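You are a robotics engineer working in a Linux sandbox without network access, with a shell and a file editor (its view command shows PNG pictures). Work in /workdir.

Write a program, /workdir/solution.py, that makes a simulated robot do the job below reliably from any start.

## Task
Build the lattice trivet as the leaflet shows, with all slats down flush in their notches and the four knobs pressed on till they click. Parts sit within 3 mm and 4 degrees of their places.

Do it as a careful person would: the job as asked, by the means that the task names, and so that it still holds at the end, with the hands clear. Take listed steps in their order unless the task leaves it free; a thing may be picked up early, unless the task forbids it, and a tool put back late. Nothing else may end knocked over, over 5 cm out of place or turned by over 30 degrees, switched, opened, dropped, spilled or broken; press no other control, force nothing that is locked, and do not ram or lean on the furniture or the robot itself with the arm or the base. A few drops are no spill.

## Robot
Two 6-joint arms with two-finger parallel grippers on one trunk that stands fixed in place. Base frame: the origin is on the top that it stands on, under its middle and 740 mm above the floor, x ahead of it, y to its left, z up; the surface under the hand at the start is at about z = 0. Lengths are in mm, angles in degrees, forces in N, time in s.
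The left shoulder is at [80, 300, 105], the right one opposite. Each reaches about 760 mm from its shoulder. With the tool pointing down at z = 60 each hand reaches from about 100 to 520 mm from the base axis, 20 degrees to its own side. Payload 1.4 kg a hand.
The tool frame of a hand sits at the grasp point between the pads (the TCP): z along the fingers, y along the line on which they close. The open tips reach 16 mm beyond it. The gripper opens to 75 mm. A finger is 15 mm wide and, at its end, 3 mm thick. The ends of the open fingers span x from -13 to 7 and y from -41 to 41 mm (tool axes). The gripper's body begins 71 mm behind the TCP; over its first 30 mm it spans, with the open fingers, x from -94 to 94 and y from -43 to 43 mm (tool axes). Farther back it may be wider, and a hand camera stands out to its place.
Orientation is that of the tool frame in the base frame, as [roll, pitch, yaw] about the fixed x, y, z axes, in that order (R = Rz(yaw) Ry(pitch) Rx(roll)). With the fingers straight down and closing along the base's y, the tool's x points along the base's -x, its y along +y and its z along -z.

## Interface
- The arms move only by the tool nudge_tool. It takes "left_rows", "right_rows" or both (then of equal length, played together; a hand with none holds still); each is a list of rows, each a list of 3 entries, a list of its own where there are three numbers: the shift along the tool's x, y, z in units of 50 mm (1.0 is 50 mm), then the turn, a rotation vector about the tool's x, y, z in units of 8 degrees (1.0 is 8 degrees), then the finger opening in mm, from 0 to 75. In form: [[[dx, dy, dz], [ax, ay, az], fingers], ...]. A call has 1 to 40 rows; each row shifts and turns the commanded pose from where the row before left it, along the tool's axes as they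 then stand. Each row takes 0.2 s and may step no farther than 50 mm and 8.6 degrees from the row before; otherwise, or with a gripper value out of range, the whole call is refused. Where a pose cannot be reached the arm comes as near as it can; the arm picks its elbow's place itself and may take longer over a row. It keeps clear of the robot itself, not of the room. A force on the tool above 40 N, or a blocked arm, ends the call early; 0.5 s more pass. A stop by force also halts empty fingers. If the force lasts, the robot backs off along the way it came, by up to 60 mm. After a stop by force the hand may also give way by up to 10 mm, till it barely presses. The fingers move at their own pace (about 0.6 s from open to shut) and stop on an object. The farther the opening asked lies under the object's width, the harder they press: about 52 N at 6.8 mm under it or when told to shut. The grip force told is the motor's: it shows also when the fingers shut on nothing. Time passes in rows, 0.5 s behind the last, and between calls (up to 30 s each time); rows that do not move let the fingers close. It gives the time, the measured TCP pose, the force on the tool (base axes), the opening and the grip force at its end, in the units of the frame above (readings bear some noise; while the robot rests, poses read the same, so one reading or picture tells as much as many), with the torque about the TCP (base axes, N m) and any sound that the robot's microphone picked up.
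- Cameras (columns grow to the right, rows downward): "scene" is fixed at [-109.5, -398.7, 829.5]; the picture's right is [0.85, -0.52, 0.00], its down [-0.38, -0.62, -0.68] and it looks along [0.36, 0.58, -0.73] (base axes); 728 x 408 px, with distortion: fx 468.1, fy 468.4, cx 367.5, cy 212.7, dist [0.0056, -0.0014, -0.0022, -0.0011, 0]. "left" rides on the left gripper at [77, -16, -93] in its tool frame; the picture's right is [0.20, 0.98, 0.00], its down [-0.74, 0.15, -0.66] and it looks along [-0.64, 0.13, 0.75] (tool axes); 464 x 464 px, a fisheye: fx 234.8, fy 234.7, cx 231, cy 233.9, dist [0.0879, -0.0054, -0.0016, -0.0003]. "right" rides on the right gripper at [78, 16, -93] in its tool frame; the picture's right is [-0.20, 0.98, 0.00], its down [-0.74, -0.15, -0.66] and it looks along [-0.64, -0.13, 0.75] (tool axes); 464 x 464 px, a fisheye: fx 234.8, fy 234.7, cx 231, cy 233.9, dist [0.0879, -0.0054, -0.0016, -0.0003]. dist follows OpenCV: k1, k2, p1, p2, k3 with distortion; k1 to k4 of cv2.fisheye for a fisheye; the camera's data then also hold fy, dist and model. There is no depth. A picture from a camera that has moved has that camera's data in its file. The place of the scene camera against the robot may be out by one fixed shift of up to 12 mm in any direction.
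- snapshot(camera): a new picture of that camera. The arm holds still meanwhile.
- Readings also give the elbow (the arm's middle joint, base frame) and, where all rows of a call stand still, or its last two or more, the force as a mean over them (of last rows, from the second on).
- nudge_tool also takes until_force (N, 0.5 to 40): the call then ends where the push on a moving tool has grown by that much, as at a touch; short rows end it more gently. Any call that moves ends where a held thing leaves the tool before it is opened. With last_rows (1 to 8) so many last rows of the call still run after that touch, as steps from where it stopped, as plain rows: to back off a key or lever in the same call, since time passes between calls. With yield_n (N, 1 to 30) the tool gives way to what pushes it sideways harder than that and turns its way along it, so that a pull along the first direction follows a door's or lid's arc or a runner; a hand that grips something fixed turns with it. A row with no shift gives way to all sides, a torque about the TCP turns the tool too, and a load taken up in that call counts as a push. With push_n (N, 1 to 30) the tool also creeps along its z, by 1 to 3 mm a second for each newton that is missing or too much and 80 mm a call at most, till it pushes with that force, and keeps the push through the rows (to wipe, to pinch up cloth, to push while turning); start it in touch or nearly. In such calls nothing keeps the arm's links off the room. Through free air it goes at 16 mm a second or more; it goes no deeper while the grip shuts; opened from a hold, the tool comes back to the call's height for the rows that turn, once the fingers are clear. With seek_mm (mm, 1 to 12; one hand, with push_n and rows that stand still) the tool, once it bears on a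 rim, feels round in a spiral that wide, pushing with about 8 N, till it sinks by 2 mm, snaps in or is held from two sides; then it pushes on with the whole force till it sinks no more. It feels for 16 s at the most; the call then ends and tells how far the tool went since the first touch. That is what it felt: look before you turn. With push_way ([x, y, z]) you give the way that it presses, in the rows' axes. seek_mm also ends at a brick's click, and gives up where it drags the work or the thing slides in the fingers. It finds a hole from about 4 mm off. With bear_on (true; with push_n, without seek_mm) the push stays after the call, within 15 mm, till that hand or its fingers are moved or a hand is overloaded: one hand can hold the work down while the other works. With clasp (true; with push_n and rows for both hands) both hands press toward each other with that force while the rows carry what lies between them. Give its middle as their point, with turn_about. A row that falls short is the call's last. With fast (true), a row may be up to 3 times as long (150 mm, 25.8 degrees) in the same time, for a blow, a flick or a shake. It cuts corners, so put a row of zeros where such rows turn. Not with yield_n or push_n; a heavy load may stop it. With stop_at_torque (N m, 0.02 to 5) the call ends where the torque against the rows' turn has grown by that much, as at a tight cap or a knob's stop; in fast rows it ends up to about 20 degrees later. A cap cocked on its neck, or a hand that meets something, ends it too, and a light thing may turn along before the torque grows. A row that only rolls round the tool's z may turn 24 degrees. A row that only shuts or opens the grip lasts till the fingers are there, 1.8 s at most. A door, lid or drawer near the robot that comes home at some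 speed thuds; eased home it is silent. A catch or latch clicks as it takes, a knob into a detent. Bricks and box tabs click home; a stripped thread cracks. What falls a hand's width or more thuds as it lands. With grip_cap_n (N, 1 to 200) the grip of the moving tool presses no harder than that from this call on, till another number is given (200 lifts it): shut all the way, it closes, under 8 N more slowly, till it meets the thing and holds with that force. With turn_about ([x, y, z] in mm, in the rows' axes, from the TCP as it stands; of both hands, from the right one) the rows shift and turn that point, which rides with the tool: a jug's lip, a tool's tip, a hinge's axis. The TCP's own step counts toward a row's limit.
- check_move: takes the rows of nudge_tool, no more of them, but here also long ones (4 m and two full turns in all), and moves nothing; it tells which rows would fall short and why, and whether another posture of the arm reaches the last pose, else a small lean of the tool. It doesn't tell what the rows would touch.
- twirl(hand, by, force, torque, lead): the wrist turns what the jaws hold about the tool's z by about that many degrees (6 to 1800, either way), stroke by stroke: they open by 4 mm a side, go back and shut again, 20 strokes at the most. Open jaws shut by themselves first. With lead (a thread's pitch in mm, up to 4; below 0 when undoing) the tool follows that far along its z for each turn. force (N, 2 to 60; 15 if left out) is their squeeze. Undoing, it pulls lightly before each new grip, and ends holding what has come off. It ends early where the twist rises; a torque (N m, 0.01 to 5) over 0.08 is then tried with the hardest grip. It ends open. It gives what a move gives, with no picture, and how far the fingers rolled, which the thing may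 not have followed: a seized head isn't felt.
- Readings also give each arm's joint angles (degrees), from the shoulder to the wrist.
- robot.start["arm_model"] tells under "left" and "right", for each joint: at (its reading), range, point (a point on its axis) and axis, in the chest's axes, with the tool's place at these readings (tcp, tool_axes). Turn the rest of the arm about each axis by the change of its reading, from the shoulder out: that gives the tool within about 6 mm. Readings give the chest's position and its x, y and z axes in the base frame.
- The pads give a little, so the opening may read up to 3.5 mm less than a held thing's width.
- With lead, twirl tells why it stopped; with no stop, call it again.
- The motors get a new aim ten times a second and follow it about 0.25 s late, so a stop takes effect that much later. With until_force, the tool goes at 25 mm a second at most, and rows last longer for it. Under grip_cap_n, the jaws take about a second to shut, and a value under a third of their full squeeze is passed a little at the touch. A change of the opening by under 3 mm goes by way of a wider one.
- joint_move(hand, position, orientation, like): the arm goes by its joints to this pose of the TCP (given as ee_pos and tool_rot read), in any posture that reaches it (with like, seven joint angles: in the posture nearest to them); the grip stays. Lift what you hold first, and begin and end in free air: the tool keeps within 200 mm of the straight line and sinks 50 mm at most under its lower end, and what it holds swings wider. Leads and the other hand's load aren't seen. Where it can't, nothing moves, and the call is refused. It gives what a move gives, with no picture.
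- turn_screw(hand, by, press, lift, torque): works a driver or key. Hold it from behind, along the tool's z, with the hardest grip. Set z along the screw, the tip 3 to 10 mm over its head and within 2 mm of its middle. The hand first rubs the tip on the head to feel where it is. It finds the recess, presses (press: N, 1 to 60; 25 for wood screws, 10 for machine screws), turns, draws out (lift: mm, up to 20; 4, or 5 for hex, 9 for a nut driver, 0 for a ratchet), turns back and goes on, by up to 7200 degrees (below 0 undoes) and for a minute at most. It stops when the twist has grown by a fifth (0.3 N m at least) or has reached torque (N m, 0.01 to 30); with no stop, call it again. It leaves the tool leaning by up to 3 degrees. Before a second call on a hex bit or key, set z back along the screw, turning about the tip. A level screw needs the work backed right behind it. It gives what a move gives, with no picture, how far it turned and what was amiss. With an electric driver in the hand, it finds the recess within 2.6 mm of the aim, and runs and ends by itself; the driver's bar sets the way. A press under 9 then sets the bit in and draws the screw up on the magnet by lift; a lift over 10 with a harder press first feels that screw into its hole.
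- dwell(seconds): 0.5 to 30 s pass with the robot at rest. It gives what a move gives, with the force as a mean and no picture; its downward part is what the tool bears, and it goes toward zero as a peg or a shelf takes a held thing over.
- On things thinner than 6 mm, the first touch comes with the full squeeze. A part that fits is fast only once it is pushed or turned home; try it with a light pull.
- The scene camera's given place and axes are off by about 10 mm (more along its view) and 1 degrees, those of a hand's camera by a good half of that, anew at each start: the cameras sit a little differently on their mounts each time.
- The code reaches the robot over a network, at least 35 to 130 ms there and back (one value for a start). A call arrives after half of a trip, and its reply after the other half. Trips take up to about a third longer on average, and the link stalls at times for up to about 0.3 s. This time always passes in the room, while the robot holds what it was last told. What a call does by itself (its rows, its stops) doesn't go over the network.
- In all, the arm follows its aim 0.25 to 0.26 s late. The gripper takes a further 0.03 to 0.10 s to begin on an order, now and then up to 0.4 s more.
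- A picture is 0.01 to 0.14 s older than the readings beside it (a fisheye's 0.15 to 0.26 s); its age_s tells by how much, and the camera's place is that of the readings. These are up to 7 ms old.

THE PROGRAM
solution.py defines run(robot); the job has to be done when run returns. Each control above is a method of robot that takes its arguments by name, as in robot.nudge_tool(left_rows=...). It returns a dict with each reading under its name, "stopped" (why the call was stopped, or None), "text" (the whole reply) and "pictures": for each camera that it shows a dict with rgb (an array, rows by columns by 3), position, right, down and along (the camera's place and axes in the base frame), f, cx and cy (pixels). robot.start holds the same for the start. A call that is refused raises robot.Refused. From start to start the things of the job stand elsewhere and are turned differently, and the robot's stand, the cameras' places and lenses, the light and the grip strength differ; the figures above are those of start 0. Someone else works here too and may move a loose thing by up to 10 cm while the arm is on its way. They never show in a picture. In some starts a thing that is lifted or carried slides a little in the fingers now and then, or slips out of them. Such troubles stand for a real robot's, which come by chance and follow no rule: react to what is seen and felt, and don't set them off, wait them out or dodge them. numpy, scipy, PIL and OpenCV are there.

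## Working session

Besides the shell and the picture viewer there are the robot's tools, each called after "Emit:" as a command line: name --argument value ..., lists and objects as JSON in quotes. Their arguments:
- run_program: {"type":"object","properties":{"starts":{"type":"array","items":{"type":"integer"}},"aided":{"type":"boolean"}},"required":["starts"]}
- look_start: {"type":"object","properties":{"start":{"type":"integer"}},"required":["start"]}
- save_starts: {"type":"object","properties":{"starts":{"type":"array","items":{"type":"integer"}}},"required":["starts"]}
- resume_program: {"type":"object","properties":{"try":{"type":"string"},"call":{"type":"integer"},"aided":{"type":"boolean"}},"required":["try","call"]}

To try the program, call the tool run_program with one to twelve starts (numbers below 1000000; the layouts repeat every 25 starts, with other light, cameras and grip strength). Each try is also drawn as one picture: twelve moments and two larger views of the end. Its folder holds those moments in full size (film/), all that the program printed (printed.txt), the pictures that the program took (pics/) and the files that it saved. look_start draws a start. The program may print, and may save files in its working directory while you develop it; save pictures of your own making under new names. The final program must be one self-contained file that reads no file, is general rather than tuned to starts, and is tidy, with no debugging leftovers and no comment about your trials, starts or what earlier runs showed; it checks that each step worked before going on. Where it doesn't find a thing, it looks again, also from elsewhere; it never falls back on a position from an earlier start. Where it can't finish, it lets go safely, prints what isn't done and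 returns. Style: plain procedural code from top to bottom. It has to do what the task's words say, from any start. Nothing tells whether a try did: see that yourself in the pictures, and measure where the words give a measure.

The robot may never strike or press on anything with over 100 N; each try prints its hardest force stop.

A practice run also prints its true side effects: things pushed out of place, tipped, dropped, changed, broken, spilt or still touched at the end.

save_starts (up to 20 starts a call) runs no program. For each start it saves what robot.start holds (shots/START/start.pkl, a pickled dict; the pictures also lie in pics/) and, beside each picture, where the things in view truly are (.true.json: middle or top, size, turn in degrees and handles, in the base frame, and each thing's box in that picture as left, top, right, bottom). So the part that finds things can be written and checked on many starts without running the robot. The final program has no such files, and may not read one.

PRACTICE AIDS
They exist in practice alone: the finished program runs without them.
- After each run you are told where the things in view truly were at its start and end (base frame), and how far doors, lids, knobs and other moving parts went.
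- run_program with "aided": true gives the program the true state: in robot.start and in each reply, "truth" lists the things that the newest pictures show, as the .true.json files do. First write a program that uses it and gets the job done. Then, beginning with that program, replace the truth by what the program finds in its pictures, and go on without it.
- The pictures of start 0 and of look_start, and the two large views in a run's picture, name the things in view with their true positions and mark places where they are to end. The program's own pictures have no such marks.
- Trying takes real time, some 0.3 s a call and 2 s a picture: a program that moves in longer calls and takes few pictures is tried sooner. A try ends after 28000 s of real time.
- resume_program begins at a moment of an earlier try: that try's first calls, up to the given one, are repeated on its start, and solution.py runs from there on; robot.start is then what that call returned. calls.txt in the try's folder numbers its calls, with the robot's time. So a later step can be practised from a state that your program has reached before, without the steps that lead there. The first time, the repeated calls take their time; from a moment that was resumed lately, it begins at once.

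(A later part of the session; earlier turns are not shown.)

```bash
cd /workdir; sed -n 945,1420p solution.py
```

```text
    """Points on the fingers, the gripper's body and the camera, in the tool's axes."""
    fingers = [np.column_stack([x, side * y, FINGER_Z]) for side in (-1, 1)
               for x in (0 * FINGER_Z + FINGER_FRONT, FINGER_BACK)
               for y in (0 * FINGER_Z + opening / 2, FINGER_THICKNESS + opening / 2)]
    camera = grid(*[[-14, 14]] * 3) @ arm['given camera'][:3, :3].T + CAMERA_PLACE[arm['name']]
    body = grid([-94, -60, -25, 7], [-43, 0, 43], [-71, -101])
    return np.vstack([*fingers, camera, body, [[50, 0, -125], [25, 0, -150]]])


def spheres(arm, q, opening, load=None):
    """Middles and radii of spheres that cover the hand, its load, the wrist and the forearm."""
    points = hand_points(arm, opening)
    if load:
        half = LENGTH[load['kind']] / 2
        points = np.vstack([points, apply(load['pose'], grid(np.linspace(-half, half, 11), [-6, 6], [0, SLAT_HEIGHT]))])
    moves = links(arm, q)
    motor = arm['point'][4] + np.array([[-35], [-5], [25]]) * arm['axis'][4]
    middles = [apply(moves[..., 5, :, :] @ arm['tool'], points), apply(moves[..., 3, :, :], motor),
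               apply(moves[..., 2, :, :], np.linspace(arm['point'][2], arm['point'][3], 6))]
    return np.concatenate(middles, -2), np.r_[[0] * len(points), [35] * 3, [40] * 6]


def other_arm(cell, arm):
    return cell['right' if arm['name'] == 'left' else 'left']


def tall_boxes(cell, arm):
    """What stands around, each as a pose, a box's low and high corner and the distance to keep from it.

    While one arm works, the other one is folded, unless it holds out a slat.
    """
    other = other_arm(cell, arm)
    hand = tool_pose(other, other['goal'] if other['load'] else FOLDED)
    upright = [(np.eye(4), 20, 62), (np.eye(4), 900, 36), (pose(other['point'][0] * [1, 1, 0]), 400, 75)]
    boxes = [(cell['leaflet'] @ SHEET, *LEAFLET_BOX, 8), (hand, [-94, -61, -260], [94, 61, TIP], 20)]
    boxes += [(foot, [0, 0, 0], [0, 0, height], radius) for foot, height, radius in upright]
    return boxes + [part_box(other['load']['kind'], hand @ other['load']['pose'], 8)] if other['load'] else boxes


def roaming_boxes(cell, arm):
    """The same with all that lies far behind the leaflet, where a wall may stand."""
    return tall_boxes(cell, arm) + [(cell['leaflet'], [LEAFLET_DEPTH, -2000, 0], [2000, 2000, 2000], 0)]


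def part_box(kind, T, margin):
    half = LENGTH[kind] / 2
    if kind == 'knob':
        return T, [0, 0, half], [0, 0, half], half + margin
    return T, [-half, -SLAT_WIDTH / 2, 0], [half, SLAT_WIDTH / 2, SLAT_HEIGHT], margin


def low_boxes(cell, parts, margin, frame=True):
    """Such boxes for the table and what lies on it."""
    boxes = [(np.eye(4), [-2000, -2000, -100], [2000, 2000, 0], margin)]
    boxes += [(pose(cell[name]['point'][0] * [1, 1, 0]), *BASE_PLATE, margin) for name in ('left', 'right')]
    if frame:
        boxes += [(cell['frame'], [-FRAME_LENGTH / 2, -FRAME_WIDTH / 2, 0],
                   [FRAME_LENGTH / 2, FRAME_WIDTH / 2, trivet_height(cell)], margin)]
    return boxes + [part_box(part['kind'], part['pose'], margin) for part in parts]


def trivet_height(cell):
    return RAIL_HEIGHT + (KNOB_HEIGHT if any(kind == 'knob' for kind, _ in cell['built']) else PIN_HEIGHT)


def clearance(arm, q, opening, boxes, load=None):
    """For the arm itself and for each box, how much farther off the hand and its load keep than they have to."""
    middles, radii = spheres(arm, q, opening, load)
    middles = np.swapaxes(middles, -1, -2).copy()
    shoulder = pose(arm['point'][0] * [1, 1, 0], q[..., :1] * arm['axis'][0])
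    rooms = []
    for T, low, high, margin in [(shoulder, [-30, -20, 0], [50, 20, 150], 4), *boxes]:
        into = inv(T @ pose(np.add(high, low) / 2))
        beyond = abs(into[..., :3, :3] @ middles + into[..., :3, 3:]) - np.subtract(high, low)[:, None] / 2
        away = np.sqrt(np.square(beyond.clip(0)).sum(-2)) + beyond.max(-2).clip(None, 0)
        rooms.append((away - radii).min(-1) - margin)
    return np.stack([np.minimum(rooms[0], own_room(arm, q)), *rooms[1:]], -1)


def in_reach(arm, path):
    """Whether the robot itself agrees to a path."""
    picked = np.unique(np.linspace(0, len(path) - 1, 40).round().astype(int))
    rows = rows_for(arm, tool_pose(arm, motor_angles(arm, path[picked])))
    return 'short' not in arm['robot'].check_move(**{arm['name'] + '_rows': rows})['text']


def detours(arm, ends):
    """Postures by way of which a move may go: first some nearer to the arm's base, then some that are drawn by lot."""
    vias = []
    for end in tool_pose(arm, ends):
        azimuth = bearing(arm, end[:3, 3])
        roll = wrap(yaw_of(end) + 180 - azimuth)
        heights = [end[2, 3] + 20 * bool(arm['load']), 125]
        vias += list(grid([azimuth, azimuth - 20, azimuth + 20], [215, 285], heights, [roll, roll / 2]))
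    yield polar_pose(arm, *np.transpose(vias))
    yield tool_pose(arm, np.random.default_rng(0).normal(np.linspace(*ends, 80), [12, 20, 25, 25, 25, 30]))


def travel(cell, arm, T, then=None):
    """Takes the tool to pose T on the shortest free way. then must be in reach from there."""
    arm['sent to'], tall = [T], roaming_boxes(cell, arm)
    boxes = tall + low_boxes(cell, cell['parts'], 8)
    stops, opening = np.array([arm['goal'], solve(arm, T)[0]]), max(arm['width'], arm['opening'])
    wanted = np.r_[20, [12] * len(tall), [0] * (len(boxes) - len(tall))]
    least = np.minimum(wanted, clearance(arm, stops, opening, boxes, arm['load']).min(0) - 2)

    def clear(q):
        return (clearance(arm, q, opening, boxes, arm['load']) >= least).all(-1)

    @cache
    def leg(a, b):
        path = swing(arm, stops[a], stops[b])
        return path if clear(path).all() else None

    for vias in detours(arm, stops):
        q, spare = solve(arm, vias)
        stops = np.vstack([stops, q[(spare > 2) & clear(q)]])
        lengths = 25 + abs(stops[:, None] - stops).max(-1)
        ways = [(0, *between, 1) for count in range(3) for between in permutations(range(2, len(stops)), count)]
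        ways.sort(key=lambda way: lengths[way[:-1], way[1:]].sum())
        free = (way for way in ways if all(leg(*step) is not None for step in sorted(pairwise(way), key=min)))
        for way in islice(free, 8):
            path = np.vstack([leg(a, b) for a, b in pairwise(way)])
            if in_reach(arm, path if then is None else np.vstack([path, straight(arm, [T, then])])):
                return follow(arm, path)
    raise Trouble('there is no free way')


# ---------------------------------------------------------------- choosing grips

GRIP_HEIGHT = {'long': 12.5, 'pale': 18, 'red': 18, 'knob': 9.3}
GAPE = {'long': 28, 'pale': 28, 'red': 28, 'knob': 38}
RELAY_COST = 25
CARRY_HEIGHT = 68
MEETING_ROOM, DRAWS = ([190, -150, 110], [400, 100, 270]), 40000
DRAWN_BACK = pose([0, 0, -55])


def raised(T, height):
    return pose([0, 0, height]) @ T


def tips_height(T):
    return apply(T, [[FINGER_FRONT, 0, TIP], [FINGER_BACK[0], 0, TIP]])[:, 2].min()


def eased(arm, T):
    """Tool pose T, shifted a little inwards if it lies at the end of the arm's reach, or outwards if close to the arm."""
    outwards = (T[..., :3, 3] - arm['point'][0]) * [1, 1, 0]
    far, (q, spare) = norm(outwards, axis=-1), solve(arm, T)
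    shift = 2 * np.where(far > 350, -(5 - spare).clip(0, 12), (14 - own_room(arm, q)).clip(0, 12))
    return pose(outwards * (shift / far)[..., None]) @ T


def over(arm, T, grip):
    """The tool pose that carries a part over pose T, high enough to clear the frame even if it sags in the fingers."""
    return eased(arm, raised(T @ grip, CARRY_HEIGHT - T[..., 2, 3].mean()))


def grips_for(kind, final):
    """Tool poses in a part's axes, and what each costs. Only the final ones let the part be put into the frame."""
    leans, tilts, height = np.arange(-15, 26 if kind == 'knob' else 16, 5), [0], GRIP_HEIGHT[kind]
    offsets = {'long': {-19: 0, 19: 6}, 'knob': {0: 0}}.get(kind, {-35: 0, 1: 15})
    if not final and kind == 'knob':
        leans = np.arange(-51, 21, 3)
    elif not final:
        leans, tilts, height = np.arange(-52, 21, 8), np.arange(-24, 25, 8), 12
        offsets = {x: abs(x) / 10 for x in ([-100, -57, -19, 19, 57, 100] if kind == 'long' else [-80, -40, 0, 40, 80])}
    x, lean, tilt = grid(list(offsets), leans, tilts).T
    nil, steep = 0 * x, np.clip(-lean / 45, 0, 1)
    upright, flat = ([1.5, 0, 12], [2.5, 0, 11]) if kind == 'knob' else ([-2.5, 0, 9], [1, 0, 11.5])
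    pad = upright + steep[:, None] * np.subtract(flat, upright)
    grips = (pose(np.column_stack([x, nil, nil + height]), np.column_stack([tilt, nil, nil])) @ DOWN
             @ pose(turn=np.column_stack([nil, lean, nil])) @ inv(pose(pad)))
    return grips, np.array([offsets[offset] for offset in x]) + abs(lean) / 2 + tilt ** 2 / 12


def between_pads(kind, T):
    """The pose that the pads leave to a part which lay at T in the tool's axes before they closed."""
    pad = apply(inv(T), [[0, 0, 9]])[0, 0]
    middle = pose(KNOB_MIDDLE if kind == 'knob' else [pad, 0, SLAT_HEIGHT / 2])
    T = T @ middle
    turn = np.degrees(np.cross(T[:3, 1], [0, 1, 0])) * (kind != 'knob')
    return pose(T[:3, 3] * [1, 0, 1], turn) @ pose(turn=gap(T)[3:]) @ inv(middle)


def holds(cell, arm, kind, T, grips, low):
    """The ways to hold a part at pose T: for each grip the cost of the best one, and the part's pose that goes with it.

    A slat is the same after half a turn, and a knob after any.
    """
    turned = T @ pose(turn=grid([0], [0], np.arange(0, 360, 6 if kind == 'knob' else 180)))
    tools = turned[:, None] @ grips
    (q, nearly, above), spare = solve(arm, np.array([tools, raised(tools, 26), over(arm, turned[:, None], grips)]))
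    costs, able = np.full(tools.shape[:2], np.inf), spare.min(0) > 2
    if able.any():
        q, above, spare = q[able], above[able], (spare + [[[0]], [[0]], [[4]]]).min(0)
        room = clearance(arm, np.array([q, nearly[able], above]), GAPE[kind], tall_boxes(cell, arm)).min(0)
        near = clearance(arm, q, GAPE[kind], low)[:, 1:].min(-1)
        cost = (12 - spare[able]).clip(0) + (20 - room[:, 1:].min(-1)).clip(0)
        cost += (25 - room[:, 0]).clip(0) + 4 * (8 - room[:, 0]).clip(0)
        cost += 2 * (2 - near).clip(0) + abs(q[:, 5]) / 40 + abs(above - arm['goal']).max(-1) / 60
        for unlucky in arm['unlucky']:
            cost += 15 * (norm(gap(tools[able], unlucky) * [1, 1, 0, 1, 1, 1], axis=-1) < 25)
        costs[able] = np.where((room.min(-1) < 0) | (near < -3), np.inf, cost)
    return costs.min(0), turned[costs.argmin(0)]


def best_grip(cell, arm, part, grips, costs):
    """The cheapest way to take a part, with costs added for the grips."""
    low = low_boxes(cell, [other for other in cell['parts'] if other is not part], 1, part['pose'][2, 3] < 4)
    cost, poses = holds(cell, arm, part['kind'], part['pose'], grips, low)
    best = np.argmin(cost + costs)
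    return {'arm': arm, 'part': part, 'pose': poses[best], 'grip': grips[best], 'cost': (cost + costs)[best]}


def final_grips(cell, kind, place):
    """The grips with which a part can go to its place, and what they cost there."""
    grips, costs = grips_for(kind, True)
    return grips, costs + holds(cell, cell['left'], kind, cell['frame'] @ place, grips, low_boxes(cell, [], 1, False))[0]


def free_spots(cell, kind, near):
    """Poses for a part on bare table within easy reach, the nearest to a pose first."""
    azimuth, radius, turn = grid(np.arange(-75, 106, 6), np.arange(200, 441, 40),
                                 [0] if kind == 'knob' else [0, -30, 30, -60, 60]).T
    spots = polar_pose(cell['left'], azimuth, radius, 0, turn) @ DOWN
    bare = (cell['map'][..., CHANNEL['table']] > .6) & ~footprint(cell['frame'], FRAME_LENGTH / 2, FRAME_WIDTH / 2)
    room = cv2.distanceTransform(bare.astype(np.uint8), cv2.DIST_L2, 3) * CELL
    spines = apply(spots, grid(np.linspace(-.5, .5, 11) * LENGTH[kind], [0], [0]))
    free = look_up(room, (spines - MAP[0, 0])[..., 1::-1] / CELL).min(1) > 24
    spots = spots[free & in_work_area(cell, spots[:, :3, 3], 70)]
    return spots[np.argsort(norm(spots[:, :2, 3] - near[:2, 3], axis=1))]


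def plan_put_down(cell, arm, load, place):
    """A spot for a held part from which the left hand can take it again for its place; None if there is none."""
    kind, grip = load['kind'], inv(load['pose'])
    grips, costs = final_grips(cell, kind, place)
    least, best, jutting = np.inf, None, max(0, -apply(grip, hand_points(arm, GAPE[kind]))[:, 2].min())
    for spot in free_spots(cell, kind, arm['pose'] @ load['pose']):
        (cost,), (T,) = holds(cell, arm, kind, raised(spot, jutting), grip[None], low_boxes(cell, cell['parts'], 1))
        if cost < least:
            again = best_grip(cell, cell['left'], {'kind': kind, 'pose': spot}, grips, costs - min(costs.min(), 1e3))
            if cost + min(again['cost'], 100) < least:
                least, best = cost + min(again['cost'], 100), T
        if least < 20:
            break
    return best


def plan_fetch(cell, kind, place, parts):
    """Which of the parts to take, with which arm and grip; None if none can be taken.

    A part that lies badly has to be laid elsewhere first. A fallen slat is taken at one end, to be handed over.
    """
    def bias(arm, part, grips):
        if 'seen by' not in part:
            return 40 * max(.8 - part['match'], 0)
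        return -20 * (part['seen by'] == arm['name']) - abs(grips[:, 0, 3]) * (part['roll'] != 0) / 2

    def plans_for(arm, grips, costs, final):
        return [dict(best_grip(cell, arm, part, grips, costs + bias(arm, part, grips)), final=final)
                for part in parts if part['kind'] == kind and not (final and part['roll'])]

    grips, costs = final_grips(cell, kind, place)
    plans = plans_for(cell['left'], grips, costs - min(costs.min(), 1e3), True)
    grips, costs = grips_for(kind, False)
    plans += plans_for(cell['left'], grips, costs + RELAY_COST, False)
    plans += plans_for(cell['right'], grips, costs + RELAY_COST + 8, False)
    for plan in sorted(plans, key=lambda plan: plan['cost']):
        load = {'kind': kind, 'pose': between_pads(kind, inv(plan['grip']))}
        if plan['cost'] < np.inf and (plan['final'] or plan_put_down(cell, plan['arm'], load, place) is not None):
            return plan
    return None


def plan_hand_over(cell, giver):
    """Tool poses at which the other hand takes the held slat from its true top, and how the slat then sits in that hand.

    Of many poses of the slat between the arms, the one is chosen that leaves both hands the most room.
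    """
    load, arms, random = giver['load'], (giver, other_arm(cell, giver)), np.random.default_rng(0)
    held = load['pose'] @ lying(load['roll'])
    free_end = np.copysign(LENGTH[load['kind']] / 2 - 22, -inv(held)[0, 3])
    grips = (pose([free_end, 0, 7], random.choice([0, 180], (DRAWS, 1)) * [0, 0, 1]) @ DOWN
             @ pose(turn=random.uniform(-30, 15, (DRAWS, 1)) * [0, 1, 0]) @ pose([2.5, 0, -9]))
    slats = pose(random.uniform(*MEETING_ROOM, (DRAWS, 3)), Rotation.random(DRAWS, random).as_rotvec(degrees=True))
    tools = np.array([slats @ inv(held), slats @ grips])
    angles, spares = zip(*[solve(arm, np.array([T, T @ DRAWN_BACK])) for arm, T in zip(arms, tools)])
    able = np.min(spares, (0, 1)) > 3
    rooms, covers = [2 * np.min(spares, (0, 1))[able]], []
    for arm, q in zip(arms, angles):
        boxes = tall_boxes(dict(cell, **{giver['name']: dict(giver, load=None)}), arm) + low_boxes(cell, [], 20)
        rooms.append(clearance(arm, q[:, able], 50, boxes, arm['load']).min((0, -1)))
        covers.append(spheres(arm, q[0, able], 50))
    (a, a_radii), (b, b_radii) = covers
    room = np.min([*rooms, (norm(a[:, :, None] - b[:, None], axis=-1) - a_radii[:, None] - b_radii).min((1, 2))], 0)
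    if not (room > 5).any():
        raise Trouble('there is no room to hand the slat over')
    best = np.flatnonzero(able)[np.argmax(room)]
    return *tools[:, best], inv(grips[best])


# ---------------------------------------------------------------- looking round

# the hand's azimuth, distance from the arm's axis and roll for each picture
TOURS = {'left': [(100, 285, 0), (70, 285, 0), (50, 260, -80), (40, 285, 0), (10, 285, 0),
                  (-20, 285, 0), (-30, 260, 80), (-45, 285, 0), (-70, 285, 0)],
         'right': [(10, 285, 0), (33, 285, 0), (50, 260, -20), (62, 260, 45), (63, 430, 10), (58, 430, -25)]}


def snapshot(arm):
    reply = arm['robot'].snapshot(camera=arm['name'])
    listen(arm, reply)
    return make_view(reply['pictures'][arm['name']], arm)


def without_load(view):
    """The view with the held part blanked out."""
    load, mask = view['arm']['load'], view['open'].copy()
    if load:
        half = LENGTH[load['kind']] / 2 + 2
        side = max(SLAT_WIDTH / 2, (half - 2) * (load['kind'] == 'knob')) + 1
        corners = grid(np.linspace(-half, half, 26), [-side, side], [-1, SLAT_HEIGHT + 2])
        pixels = project(view, apply(inv(view['arm']['camera']) @ load['pose'], corners)).round().astype(np.int32)
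        for first in range(0, len(pixels) - 4, 4):
            cv2.fillConvexPoly(mask, cv2.convexHull(pixels[first:first + 8]), 0)
    return dict(view, open=mask, classes=view['classes'] * mask[..., None])


def look(cell, arm):
    """A new picture from a hand, which also brings the map and the list of parts up to date."""
    view = snapshot(arm)
    add_to_map(cell, without_load(view))
    list_parts(cell)
    return view


def fold(cell, arm):
    if abs(arm['goal'] - FOLDED).max() > 8:
        travel(cell, arm, tool_pose(arm, FOLDED))


def tour(cell, arm):
    """Pictures from all round an arm's base, each time from other places."""
    fold(cell, other_arm(cell, arm))
    change = [(0, 0, 0), (-14, 75, 0), (7, -40, 0)][arm['tours'] % 3]
    arm['tours'] += 1
    arm['opening'], views = 75, []
    for azimuth, radius, roll in np.add(TOURS[arm['name']], change):
        T = polar_pose(arm, azimuth, radius, 150, roll, np.interp(radius, [285, 335], [0, 14]))
        q, spare = solve(arm, T)
        if spare > 0 and clearance(arm, q, 75, roaming_boxes(cell, arm)).min() > 18:
            with suppress(Trouble):
                travel(cell, arm, T)
                views.append(snapshot(arm))
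    return views


def survey(cell, arm):
    """Maps what is round an arm and learns how its joints err; the first time also where its camera sits.

    The left arm tells where the frame is, and the right arm's model is made to agree with that.
    """
    views, leading = tour(cell, arm), arm is cell['left']
    if len(views) < 3:
        raise Lost('the %s hand cannot look round' % arm['name'])
    if not arm['known']:
        camera, share = camera_on_hand(arm, views)
        if share < .6:
            raise Lost('the %s camera does not show its fingers' % arm['name'])
        arm['camera'] = camera
        for view in views:
            develop(view)
    if leading:
        redraw_map(cell, views, .001)
        cell['frame'] = calibrate(cell, arm, views, find_frame(cell), 20)
        cell['leaflet'] = find_leaflet(views)
    else:
        displace(arm, cell['frame'] @ inv(calibrate(cell, arm, views, cell['frame'], 6)))
        for view in views:
            develop(view)
    redraw_map(cell, views, .001 if leading else .03)
    arm['known'], cell['duds'] = True, []
    list_parts(cell)


def frame_near(cell, view, guess):
    """The frame's pose as a view shows it, which is also noted; None if it is not near the guess."""
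    changes = grid(*[np.arange(-9, 10, 1.5)] * 2, [-2, 2], [0], [0], np.arange(-3, 4))
    T, hits, share = locate(view, outline_of(trivet_shape(cell), spacing=3), inv(view['pose']) @ guess, changes, [4, 4, 3, 1, 1, 2])
    if hits < 100 or share < .45:
        return None
    T = view['pose'] @ T
    cell['frame'] = level(*T[:2, 3], yaw_of(T))
    return T


def see_frame(cell, view):
    """The frame's pose as a view shows it, even if it has been moved."""
    view = without_load(view)
    T = frame_near(cell, view, cell['frame'])
    if T is None:
        sketch = dict(cell, map=0 * cell['map'], weight=0 * cell['weight'])
        add_to_map(sketch, view)
        T = frame_near(cell, view, find_frame(sketch, 40, 120))
    if T is None:
        raise Lost('the frame is not where it was')
    return T


def see_load(view):
    """The held part's pose; also notes how it sits in the fingers, in which it may have slid.

    How high a knob sits does not show: that is found by touch.
    """
    arm = view['arm']
    load = arm['load']
    if load['kind'] == 'knob':
        slides, spread = grid(np.arange(-12, 12.5, .5), [-.7, 0, .7], [0], [0], [0], [0]), [1.5, .4, .01, .001, .001, .001]
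    else:
        pad = pose(apply(inv(load['pose']), [[0, 0, 9]])[0])
        slides = grid(np.arange(-10.5, 11, 1.5), [0], np.arange(-13.5, 7, 1.5), [0], np.arange(-22, 23, 2), [0])
        slides, spread = gap(pad @ pose(slides[:, :3], slides[:, 3:]) @ inv(pad)), [2, .7, 2, .4, 1.5, .6]
    T = inv(arm['camera']) @ between_pads(load['kind'], load['pose'])
    T, hits, share = locate(view, part_outline(load['kind'], load['roll']), T, slides, spread)
    if hits < 8 or share < .3:
        raise Trouble('the part is not in the fingers as it should be')
    load['pose'] = arm['camera'] @ T
    return view['pose'] @ T


# ---------------------------------------------------------------- taking and putting down

def holding(arm):
    """Whether the fingers are as far apart as their load is thick."""
    load = arm['load']
    if not load:
        return False
    thickness = 2 * KNOB_AXES[0] if load['kind'] == 'knob' else SLAT_HEIGHT if load['roll'] % 180 else SLAT_WIDTH
    return -4.5 < arm['width'] - thickness < 1.5


def rise(cell, arm):
    """Straight up, till the fingertips or the load are at the carrying height."""
    T = tool_pose(arm, arm['goal'])
    height = CARRY_HEIGHT - (T @ (arm['load']['pose'] if arm['load'] else pose([0, 0, TIP + 4])))[2, 3]
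    if height > 5:
        move(arm, [raised(T, min(22, height / 2)), eased(arm, raised(T, height))], 10, slack=30)


def right_load(arm):
    """Looks at a lifted slat and, if it has slid in the fingers, turns the hand so that it hangs level and high again."""
    T = see_load(snapshot(arm))
    if apply(T, SHAPES[arm['load']['kind']]['edges'])[..., 2].min() < CARRY_HEIGHT - 12:
        move(arm, [over(arm, level(*T[:2, 3], yaw_of(T)), inv(arm['load']['pose']))], 10, slack=30)


def feel_table(arm, T, grip):
    """A knob's pose at the true height of the table, which the open fingertips touch on either side of it."""
    move(arm, [raised(T, 20) @ grip], 10)
    move(arm, [raised(T @ grip, -8 - tips_height(T @ grip))], 4, False)
    return raised(T, tips_height(arm['pose']) - .2 - T[2, 3])


def settle(arm, T):
    """Brings the tool closer to pose T, above all in height: fingertips that jut out keep a knob from clicking home."""
    aim = T
    for slack in (1.5, 2, 2.5, 3, 4):
        miss = gap(arm['pose'], T)[:3]
        if norm(miss * [.6, .6, 1]) > slack:
            aim = raised(aim, -np.clip(miss[2] / 2, -1.5, 1.5))
            run_up(arm, aim)
```

```bash
cd /workdir; sed -n 1420,1870p solution.py
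```

```text
def grasp(arm, part, grip):
    kind, T = part['kind'], part['pose']
    move(arm, [raised(T, 22) @ grip, T @ grip], 6)
    if kind == 'knob':
        settle(arm, T @ grip)
    before = arm['pose']
    set_fingers(arm, 0)
    arm['load'] = dict(part, pose=between_pads(kind, inv(before) @ T))
    if not holding(arm):
        raise Trouble('the fingers closed to %.1f mm' % arm['width'])


def lift(cell, arm):
    rise(cell, arm)
    if arm['load']['kind'] != 'knob' and holding(arm):
        with suppress(Trouble):
            right_load(arm)


def take(cell, plan):
    """Closes in on the loose part under the hand and lifts it."""
    arm, kind, roll, grip = plan['arm'], plan['part']['kind'], plan['part']['roll'], plan['grip']
    upright = grip[2, 2] < -.9
    T = feel_table(arm, plan['pose'], grip) if kind == 'knob' and upright else raised(plan['pose'], plan['part']['height'])
    move(arm, [raised(T, 26) @ grip])
    part = measure(snapshot(arm), kind, T, 3, {roll, -roll % 360})
    if part is None or norm(gap(part['pose'], plan['pose'])[:2]) > 20:
        raise Trouble('the %s part has gone' % kind)
    grasp(arm, part, grip)
    cell['parts'] = [other for other in cell['parts'] if other is not plan['part']]
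    paint(cell, kind, part['pose'], False)
    lift(cell, arm)


def let_go(cell, arm):
    arm['load'] = None
    if arm['opening'] == 0:
        set_fingers(arm, np.clip(arm['width'] + 17, GAPE['long'], 75))
    rise(cell, arm)


def put_down(cell, arm, place):
    """Lays the held part on the table, where the left hand can take it well for its place."""
    for _ in range(4):
        T = plan_put_down(cell, arm, arm['load'], place)
        if T is None and arm is cell['right'] and arm['load']['kind'] != 'knob':
            return put_down(cell, hand_over(cell, arm), place)
        if T is None:
            raise Trouble('there is no free spot on the table')
        grip = inv(arm['load']['pose'])
        if norm(gap(over(arm, T, grip), arm['pose'])[:3]) < 12:
            break
        travel(cell, arm, over(arm, T, grip), T @ grip)
        with suppress(Trouble):
            see_load(look(cell, arm))
    move(arm, [over(arm, T, grip), raised(T, 26) @ grip, raised(T, 10) @ grip], 10)
    move(arm, [raised(T, -4.5) @ grip], 3, False)
    paint(cell, arm['load']['kind'], T, True)
    let_go(cell, arm)
    list_parts(cell)


def hand_over(cell, giver):
    """The other hand takes the held slat from its true top, even if it was picked up lying on its side or its back."""
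    taker, load = other_arm(cell, giver), giver['load']
    gives, takes, held = plan_hand_over(cell, giver)
    travel(cell, giver, gives)
    takes = giver['pose'] @ inv(gives) @ takes
    taker['opening'] = 50
    try:
        travel(cell, taker, takes @ DRAWN_BACK, takes)
        move(taker, [takes], 6)
        set_fingers(taker, 0)
        if not holding(dict(taker, load=dict(load, roll=0))):
            raise Trouble('the other hand did not get hold of the slat')
        giver['load'], taker['load'] = None, dict(load, roll=0, pose=held)
    finally:
        empty = taker if giver['load'] else giver
        set_fingers(empty, 50)
        move(empty, [tool_pose(empty, empty['goal']) @ DRAWN_BACK], slack=30)
        fold(cell, empty)
    return taker


def look_closely(cell, arm, part):
    """Measures a listed part from above and lists it at its true pose, or strikes it off if it is not there."""
    view, kind = look(cell, arm), part['kind']
    if norm(gap(part['pose'], cell['frame'])[:2]) < FRAME_LENGTH:
        frame_near(cell, view, cell['frame'])

    def same(other, T):
        return other['kind'] == kind and overlap(kind, other['pose'], T)

    for guess in [other for other in cell['parts'] if same(other, part['pose'])] + [part]:
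        seen = measure(view, kind, guess['pose'], 6, [0, 90, 180, 270] if kind in cell['fallen'] else [0])
        if seen:
            T = seen['pose']
            seen.update({'pose': level(*T[:2, 3], yaw_of(T)), 'height': T[2, 3], 'seen by': arm['name']})
            cell['parts'] = [other for other in cell['parts'] if not same(other, T)] + [seen]
            return
        cell['duds'].append(guess['pose'])
    list_parts(cell)


def fetch(cell, kind, place):
    """Gets a part of this kind into the left hand, held so that it can go to its place."""
    for _ in range(14):
        plan = plan_fetch(cell, kind, place, cell['parts']) or plan_fetch(cell, kind, place, find_parts(cell, kind))
        if plan is None:
            raise Lost('no %s part is in sight and within reach' % kind)
        arm, fallen = plan['arm'], plan['part']['roll'] != 0
        if not cell['right']['known'] and (arm is cell['right'] or fallen):
            survey(cell, cell['right'])
            continue
        fold(cell, other_arm(cell, arm))
        above = over(arm, plan['pose'], plan['grip'])
        way = gap(above, arm['pose'])
        if plan['part'].get('seen by') != arm['name'] or norm(way[:3]) > 30 or norm(way[3:]) > 20:
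            arm['opening'] = GAPE[kind]
            travel(cell, arm, above, plan['pose'] @ plan['grip'])
            look_closely(cell, arm, plan['part'])
            continue
        take(cell, plan)
        if plan['final']:
            return
        put_down(cell, hand_over(cell, arm) if fallen else arm, place)
    raise Trouble('no %s part could be taken' % kind)


# ---------------------------------------------------------------- fitting

ALONG_SLACK = {'long': 4, 'pale': 1.5, 'red': 1.5, 'knob': 1}


def see_both(cell, place):
    """The held part's place in the frame, and how far off that the part is, in the place's axes.

    A slat that is sunk into the frame shows badly, so it is taken to sit in the fingers as before.
    """
    arm = cell['left']
    view = snapshot(arm)
    target = see_frame(cell, view) @ place
    miss = gap(inv(target) @ view['pose'] @ inv(arm['camera']) @ arm['load']['pose'])
    if arm['load']['kind'] == 'knob' or miss[2] > 6:
        miss = gap(inv(target) @ see_load(view))
    return target, miss


def at_ends(kind, miss):
    """How far a part is off its place at the worse of its ends: across and upwards."""
    lever = np.radians(LENGTH[kind] / 2) * (kind != 'knob')
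    return abs(miss[1]) + lever * abs(miss[5]), miss[2] + lever * abs(miss[4])


def bring(arm, target, shifts, pace=3):
    """Moves the held part through these shifts from its place, where it may touch."""
    return move(arm, target @ pose(shifts) @ inv(arm['load']['pose']), pace, False)


def offset_from(arm, target):
    """How far the held part is off its place, by the arm's readings."""
    return (inv(target) @ arm['pose'] @ arm['load']['pose'])[:3, 3]


def carry_over(cell, place):
    """Carries the held part to over its place, and gives that place turned as suits the hand."""
    arm = cell['left']
    grip = inv(arm['load']['pose'])
    (cost,), (T,) = holds(cell, arm, arm['load']['kind'], cell['frame'] @ place, grip[None], low_boxes(cell, [], 1, False))
    if cost == np.inf:
        raise Trouble('the part cannot reach its place as it is held')
    travel(cell, arm, over(arm, T, grip), T @ grip)
    anchor(arm)
    return inv(cell['frame']) @ T


def line_up(cell, place, rim):
    """Holds the part a little over the rim of its place till it is in line with it."""
    arm = cell['left']
    kind = arm['load']['kind']
    for tries in range(10):
        target, miss = see_both(cell, place)
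        slack = .7 + .08 * tries
        if rim + 1.5 < miss[2] < rim + 9 and at_ends(kind, miss)[0] < slack and abs(miss[0]) < slack * ALONG_SLACK[kind]:
            return target
        if norm(miss[:2]) > 35:
            raise Trouble('the frame has been moved')
        run_up(arm, target @ pose([0, 0, rim + 5]) @ inv(arm['load']['pose']))
    raise Trouble('the %s part cannot be lined up' % kind)


def slide_into_line(cell, place, target, along):
    """Slides a long slat along its notches till its ends are even with the frame, so that the short ones will fit."""
    aim, frame = 0, cell['frame']
    for tries in range(8):
        dragged = norm(gap(cell['frame'], frame)[:2]) > 4
        if dragged or abs(along) < .5 + .05 * tries:
            return
        aim -= .5 * along * (tries > 0)
        bring(cell['left'], target, [[aim - 7, 0, 4], [aim, 0, .5]], 2.2)
        target, (along, *_) = see_both(cell, place)


def feel_for_notches(arm, target):
    """Slides a short slat that rests on the long ones to and fro, ever farther, till it drops."""
    rest = offset_from(arm, target)[2]
    for along in (-3, 3, -6, 6, -1):
        bring(arm, target, [[along, 0, rest - 10]], 1.5)
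        if offset_from(arm, target)[2] < rest - 3.5:
            break
    bring(arm, target, [offset_from(arm, target) * [1, 0, 1] - [0, 0, 1]])


def fit_slat(cell, place):
    """Lowers the held slat into its notches, deep enough to be let go. After a miss, it aims to the other side."""
    arm = cell['left']
    kind, aim = arm['load']['kind'], place
    for _ in range(6):
        target = line_up(cell, aim, SLAT_HEIGHT)
        bring(arm, target, [[0, 0, SLAT_HEIGHT - 8]])
        if offset_from(arm, target)[2] < SLAT_HEIGHT - 3.5:
            bring(arm, target, [[0, 0, -3]])
        target, miss = see_both(cell, place)
        if at_ends(kind, miss)[1] < SLAT_HEIGHT - 5:
            if kind == 'long':
                slide_into_line(cell, place, target, miss[0])
            elif miss[2] > 6:
                feel_for_notches(arm, target)
            return
        aim = aim @ level(0, -np.clip(miss[1], -.7, .7), -np.clip(miss[5], -.25, .25))
        move(arm, [raised(arm['pose'], SLAT_HEIGHT + 9 - 2 * miss[2] + at_ends(kind, miss)[1])], 5, False)
    raise Trouble('the %s slat does not go into its notches' % kind)


def press_knob(cell, place, target):
    """Lowers the held knob and, if it meets its pin well, presses ever harder till it clicks.

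    A knob that rests on top of the pin tells how high it sits in the fingers.
    """
    arm = cell['left']
    bring(arm, target, [[0, 0, 0]], 2)
    target, miss = see_both(cell, place)
    if miss[2] < PIN_HEIGHT - 3 or (miss[2] < PIN_HEIGHT + 1.5 and norm(miss[:2]) < 2.3):
        for depth in (10, 20, 32, 45):
            if not arm['clicked']:
                bring(arm, target, [[0, 0, -depth]])
            if offset_from(arm, target)[2] > PIN_HEIGHT - 3:
                break
    if not arm['clicked'] and miss[2] > PIN_HEIGHT - 2:
        arm['load']['pose'] = arm['load']['pose'] @ pose([0, 0, PIN_HEIGHT - miss[2]])


def fit_knob(cell, place):
    """Sets the held knob on its pin. It is fast once it has clicked, or if a light pull does not take it off again."""
    arm = cell['left']
    for _ in range(3):
        target = line_up(cell, place, PIN_HEIGHT)
        arm['clicked'] = False
        with suppress(Trouble):
            press_knob(cell, place, target)
        with suppress(Trouble):
            bring(arm, target, [[0, 0, offset_from(arm, target)[2] - 1]])
        if arm['clicked']:
            return
        bring(arm, target, [[0, 0, PIN_HEIGHT + 8]])
        if see_both(cell, place)[1][2] < 4:
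            bring(arm, target, [[0, 0, 0]])
            return
    raise Trouble('the knob does not go onto its pin')


def see_placed(cell, view, kind, place):
    """The pose of the slat that sits at a place and how far it is off that, or None if none sits there."""
    target = see_frame(cell, view) @ place
    outline = part_outline(kind, cover=placed(trivet_shape(cell), inv(place).round()))
    changes = grid(np.arange(-4, 5), [0], np.arange(0, 15, 2), [0], np.arange(-4, 5), [0])
    T, _, share = locate(view, outline, inv(view['pose']) @ target, changes, [2, .3, 1, .3, .5, .15])
    if share < .4 or colour_share(view, kind, T)[0] < .2:
        return None
    return view['pose'] @ T, gap(inv(target) @ view['pose'] @ T)


def look_from_aside(cell, plan):
    """A picture of a slat in the frame from the side that has more room, since its height hardly shows from above."""
    arm = plan['arm']
    arm['opening'] = GAPE[plan['part']['kind']]
    sides = raised(plan['pose'], 45) @ plan['grip'] @ pose([[0, -45, 0], [0, 70, 0]])
    q, spare = solve(arm, sides)
    room = np.minimum(4 * spare, clearance(arm, q, arm['opening'], tall_boxes(cell, arm)).min(-1))
    travel(cell, arm, sides[np.argmax(room.clip(None, 20))])
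    return snapshot(arm)


def even_out(cell, place, along):
    """Slides a long slat, gripped where it lies in its notches, back by as much as it was seen to be off."""
    arm = cell['left']
    target, miss = see_both(cell, place)
    arm['load']['pose'] = arm['load']['pose'] @ inv(pose(miss[:3], miss[3:])) @ pose([along, 0, 0])
    slide_into_line(cell, place, target, along)
    let_go(cell, arm)


def inspect(cell, kind, place):
    """Whether a slat sits right. A long one that juts out is evened out, and one that isn't down is taken out again."""
    arm = cell['left']
    grips, costs = final_grips(cell, kind, place)
    for tries in range(5):
        plan = best_grip(cell, arm, {'kind': kind, 'pose': cell['frame'] @ place}, grips, costs)
        seen = see_placed(cell, look_from_aside(cell, plan), kind, place)
        if seen is None:
            return False
        T, miss = seen
        down = at_ends(kind, miss)[1] < 2.5
        if down and (kind != 'long' or abs(miss[0]) < 1.1):
            return True
        plan = best_grip(cell, arm, {'kind': kind, 'pose': T}, grips, costs)
        travel(cell, arm, over(arm, plan['pose'], plan['grip']))
        grasp(arm, {'kind': kind, 'pose': plan['pose'], 'roll': 0}, plan['grip'])
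        if not down or tries == 4:
            break
        turn = inv(T) @ plan['pose']
        even_out(cell, place @ turn, miss[0] * turn[0, 0])
    lift(cell, arm)
    return False


def review(cell):
    """Looks at the whole trivet from high up and strikes off the parts that do not show at their places."""
    arm = cell['left']
    arm['opening'], lens = 75, arm['robot'].start['pictures']['left']
    margin = cv2.distanceTransform(open_pixels(lens, arm['camera'], 75).astype(np.uint8), cv2.DIST_L2, 3)
    q = grid(np.arange(-15, 61, 15), [-30], [90], [80], [70, 90, 110], np.linspace(-105, 105, 7))
    corners = apply(inv(tool_pose(arm, q) @ arm['camera']) @ cell['frame'], np.column_stack([PINS, [RAIL_HEIGHT] * 4]))
    free = clearance(arm, q, 75, tall_boxes(cell, arm)).min(-1) > 25
    travel(cell, arm, tool_pose(arm, q[np.argmax(np.where(free, look_up(margin, project(lens, corners)).min(1), -1))]))
    view = snapshot(arm)
    T = frame_in(view, outline_of(trivet_shape(cell), spacing=3), cell['frame'])
    if T is None:
        raise Trouble('the trivet does not show well from above')
    shares = [colour_share(view, kind, T @ place) for kind, place in cell['built']]
    cell['built'] = [job for job, (colour, seen) in zip(cell['built'], shares) if colour > .15 or seen < .5]


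# ---------------------------------------------------------------- the job

JOBS = ([('long', level(0, y, 0, SEAT_HEIGHT)) for y in LONG_SLOTS]
        + [('pale', level(x, 0, 90, SEAT_HEIGHT)) for x in SHORT_SLOTS[::2]]
        + [('red', level(x, 0, 90, SEAT_HEIGHT)) for x in SHORT_SLOTS[1::2]]
        + [('knob', level(x, y, 0, RAIL_HEIGHT)) for x, y in PINS])
ATTEMPTS = 14


def set_up(robot):
    """Finds the leaflet in the first pictures and draws both hands away from it."""
    cell = {'left': make_arm(robot, 'left'), 'right': make_arm(robot, 'right'), 'frame': np.eye(4),
            'parts': [], 'built': [], 'duds': [], 'fallen': set(),
            'map': np.zeros(MAP.shape[:2] + (len(COLOURS),), np.float32), 'weight': np.zeros(MAP.shape[:2] + (1,))}
    cell['leaflet'] = find_leaflet([make_view(picture, cell.get(name)) for name, picture in robot.start['pictures'].items()])
    for arm in (cell['right'], cell['left']):
        tcp = arm['pose'][:3, 3]
        azimuth = bearing(arm, tcp)
        near = polar_pose(arm, azimuth, min(distance(arm, tcp), 260), max(tcp[2], 150), wrap(yaw_of(arm['pose']) + 180 - azimuth))
        with suppress(Trouble):
            follow(arm, swing(arm, arm['goal'], solve(arm, near)[0]))
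    return cell


def free_hands(cell, place):
    """Lifts the hands clear and lays down what they hold."""
    for arm in (cell['left'], cell['right']):
        if arm['load'] and not holding(arm):
            cell['fallen'].add(arm['load']['kind'])
            arm['load'] = None
        if arm['load']:
            rise(cell, arm)
            put_down(cell, arm, place)
        elif arm['opening'] == 0 or arm['pose'][2, 3] < 120:
            let_go(cell, arm)
            look(cell, arm)


def build(cell, kind, place):
    """Brings one part to its place and checks it there. Tells whether that worked."""
    arm, left_there, trouble = cell['left'], False, None
    for attempt in range(ATTEMPTS):
        try:
            if trouble:
                left_there &= not holding(arm)
                free_hands(cell, place)
            if isinstance(trouble, Lost) or not arm['known'] or (trouble and attempt % 3 == 0):
                survey(cell, arm)
                if not left_there and kind not in [part['kind'] for part in cell['parts']]:
                    survey(cell, cell['right'])
            trouble = None
            if not left_there:
                if not arm['load']:
                    fetch(cell, kind, place)
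                turned = carry_over(cell, place)
                left_there = kind != 'knob'
                (fit_knob if kind == 'knob' else fit_slat)(cell, turned)
                left_there = True
                let_go(cell, arm)
            if kind == 'knob' or inspect(cell, kind, place):
                cell['built'].append((kind, place))
                arm['unlucky'] = []
                return True
            left_there = False
        except (Trouble, arm['robot'].Refused) as error:
            trouble = error
            print('%s part: %s' % (kind, trouble))
            for hand in (arm, cell['right']):
                hand['unlucky'], hand['sent to'] = hand['unlucky'] + hand['sent to'], []
    return False


def withdraw(cell, arm):
    """Folds an arm away. What it still holds is set down right where it is."""
    if arm['load']:
        T = tool_pose(arm, arm['goal'])
        part = T @ arm['load']['pose']
        over_frame = (abs((inv(cell['frame']) @ part)[:2, 3]) < [FRAME_LENGTH / 2, FRAME_WIDTH / 2]).all()
        with suppress(Trouble):
            move(arm, [raised(T, RAIL_HEIGHT * over_frame - part[2, 3])], 5, False, 30)
        let_go(cell, arm)
    fold(cell, arm)


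def run(robot):
    cell = set_up(robot)
    for kind, place in JOBS:
        if not build(cell, kind, place):
            break
    with suppress(Trouble, robot.Refused):
        free_hands(cell, place)
    for arm in (cell['left'], cell['right']):
        with suppress(Trouble, robot.Refused):
            withdraw(cell, arm)
    with suppress(Trouble, robot.Refused):
        review(cell)
    missing = ['%d %s' % (count, kind) for kind, count in parts_left(cell).items() if count]
    print('Not done, parts not in place: ' + ', '.join(missing) if missing else 'The trivet is built.')
```

```bash
cd /workdir; cp solution.py sol_clean_035.py; python3 -m pyflakes solution.py 2>&1 | head
```

```text
python3.13: No module named pyflakes
```

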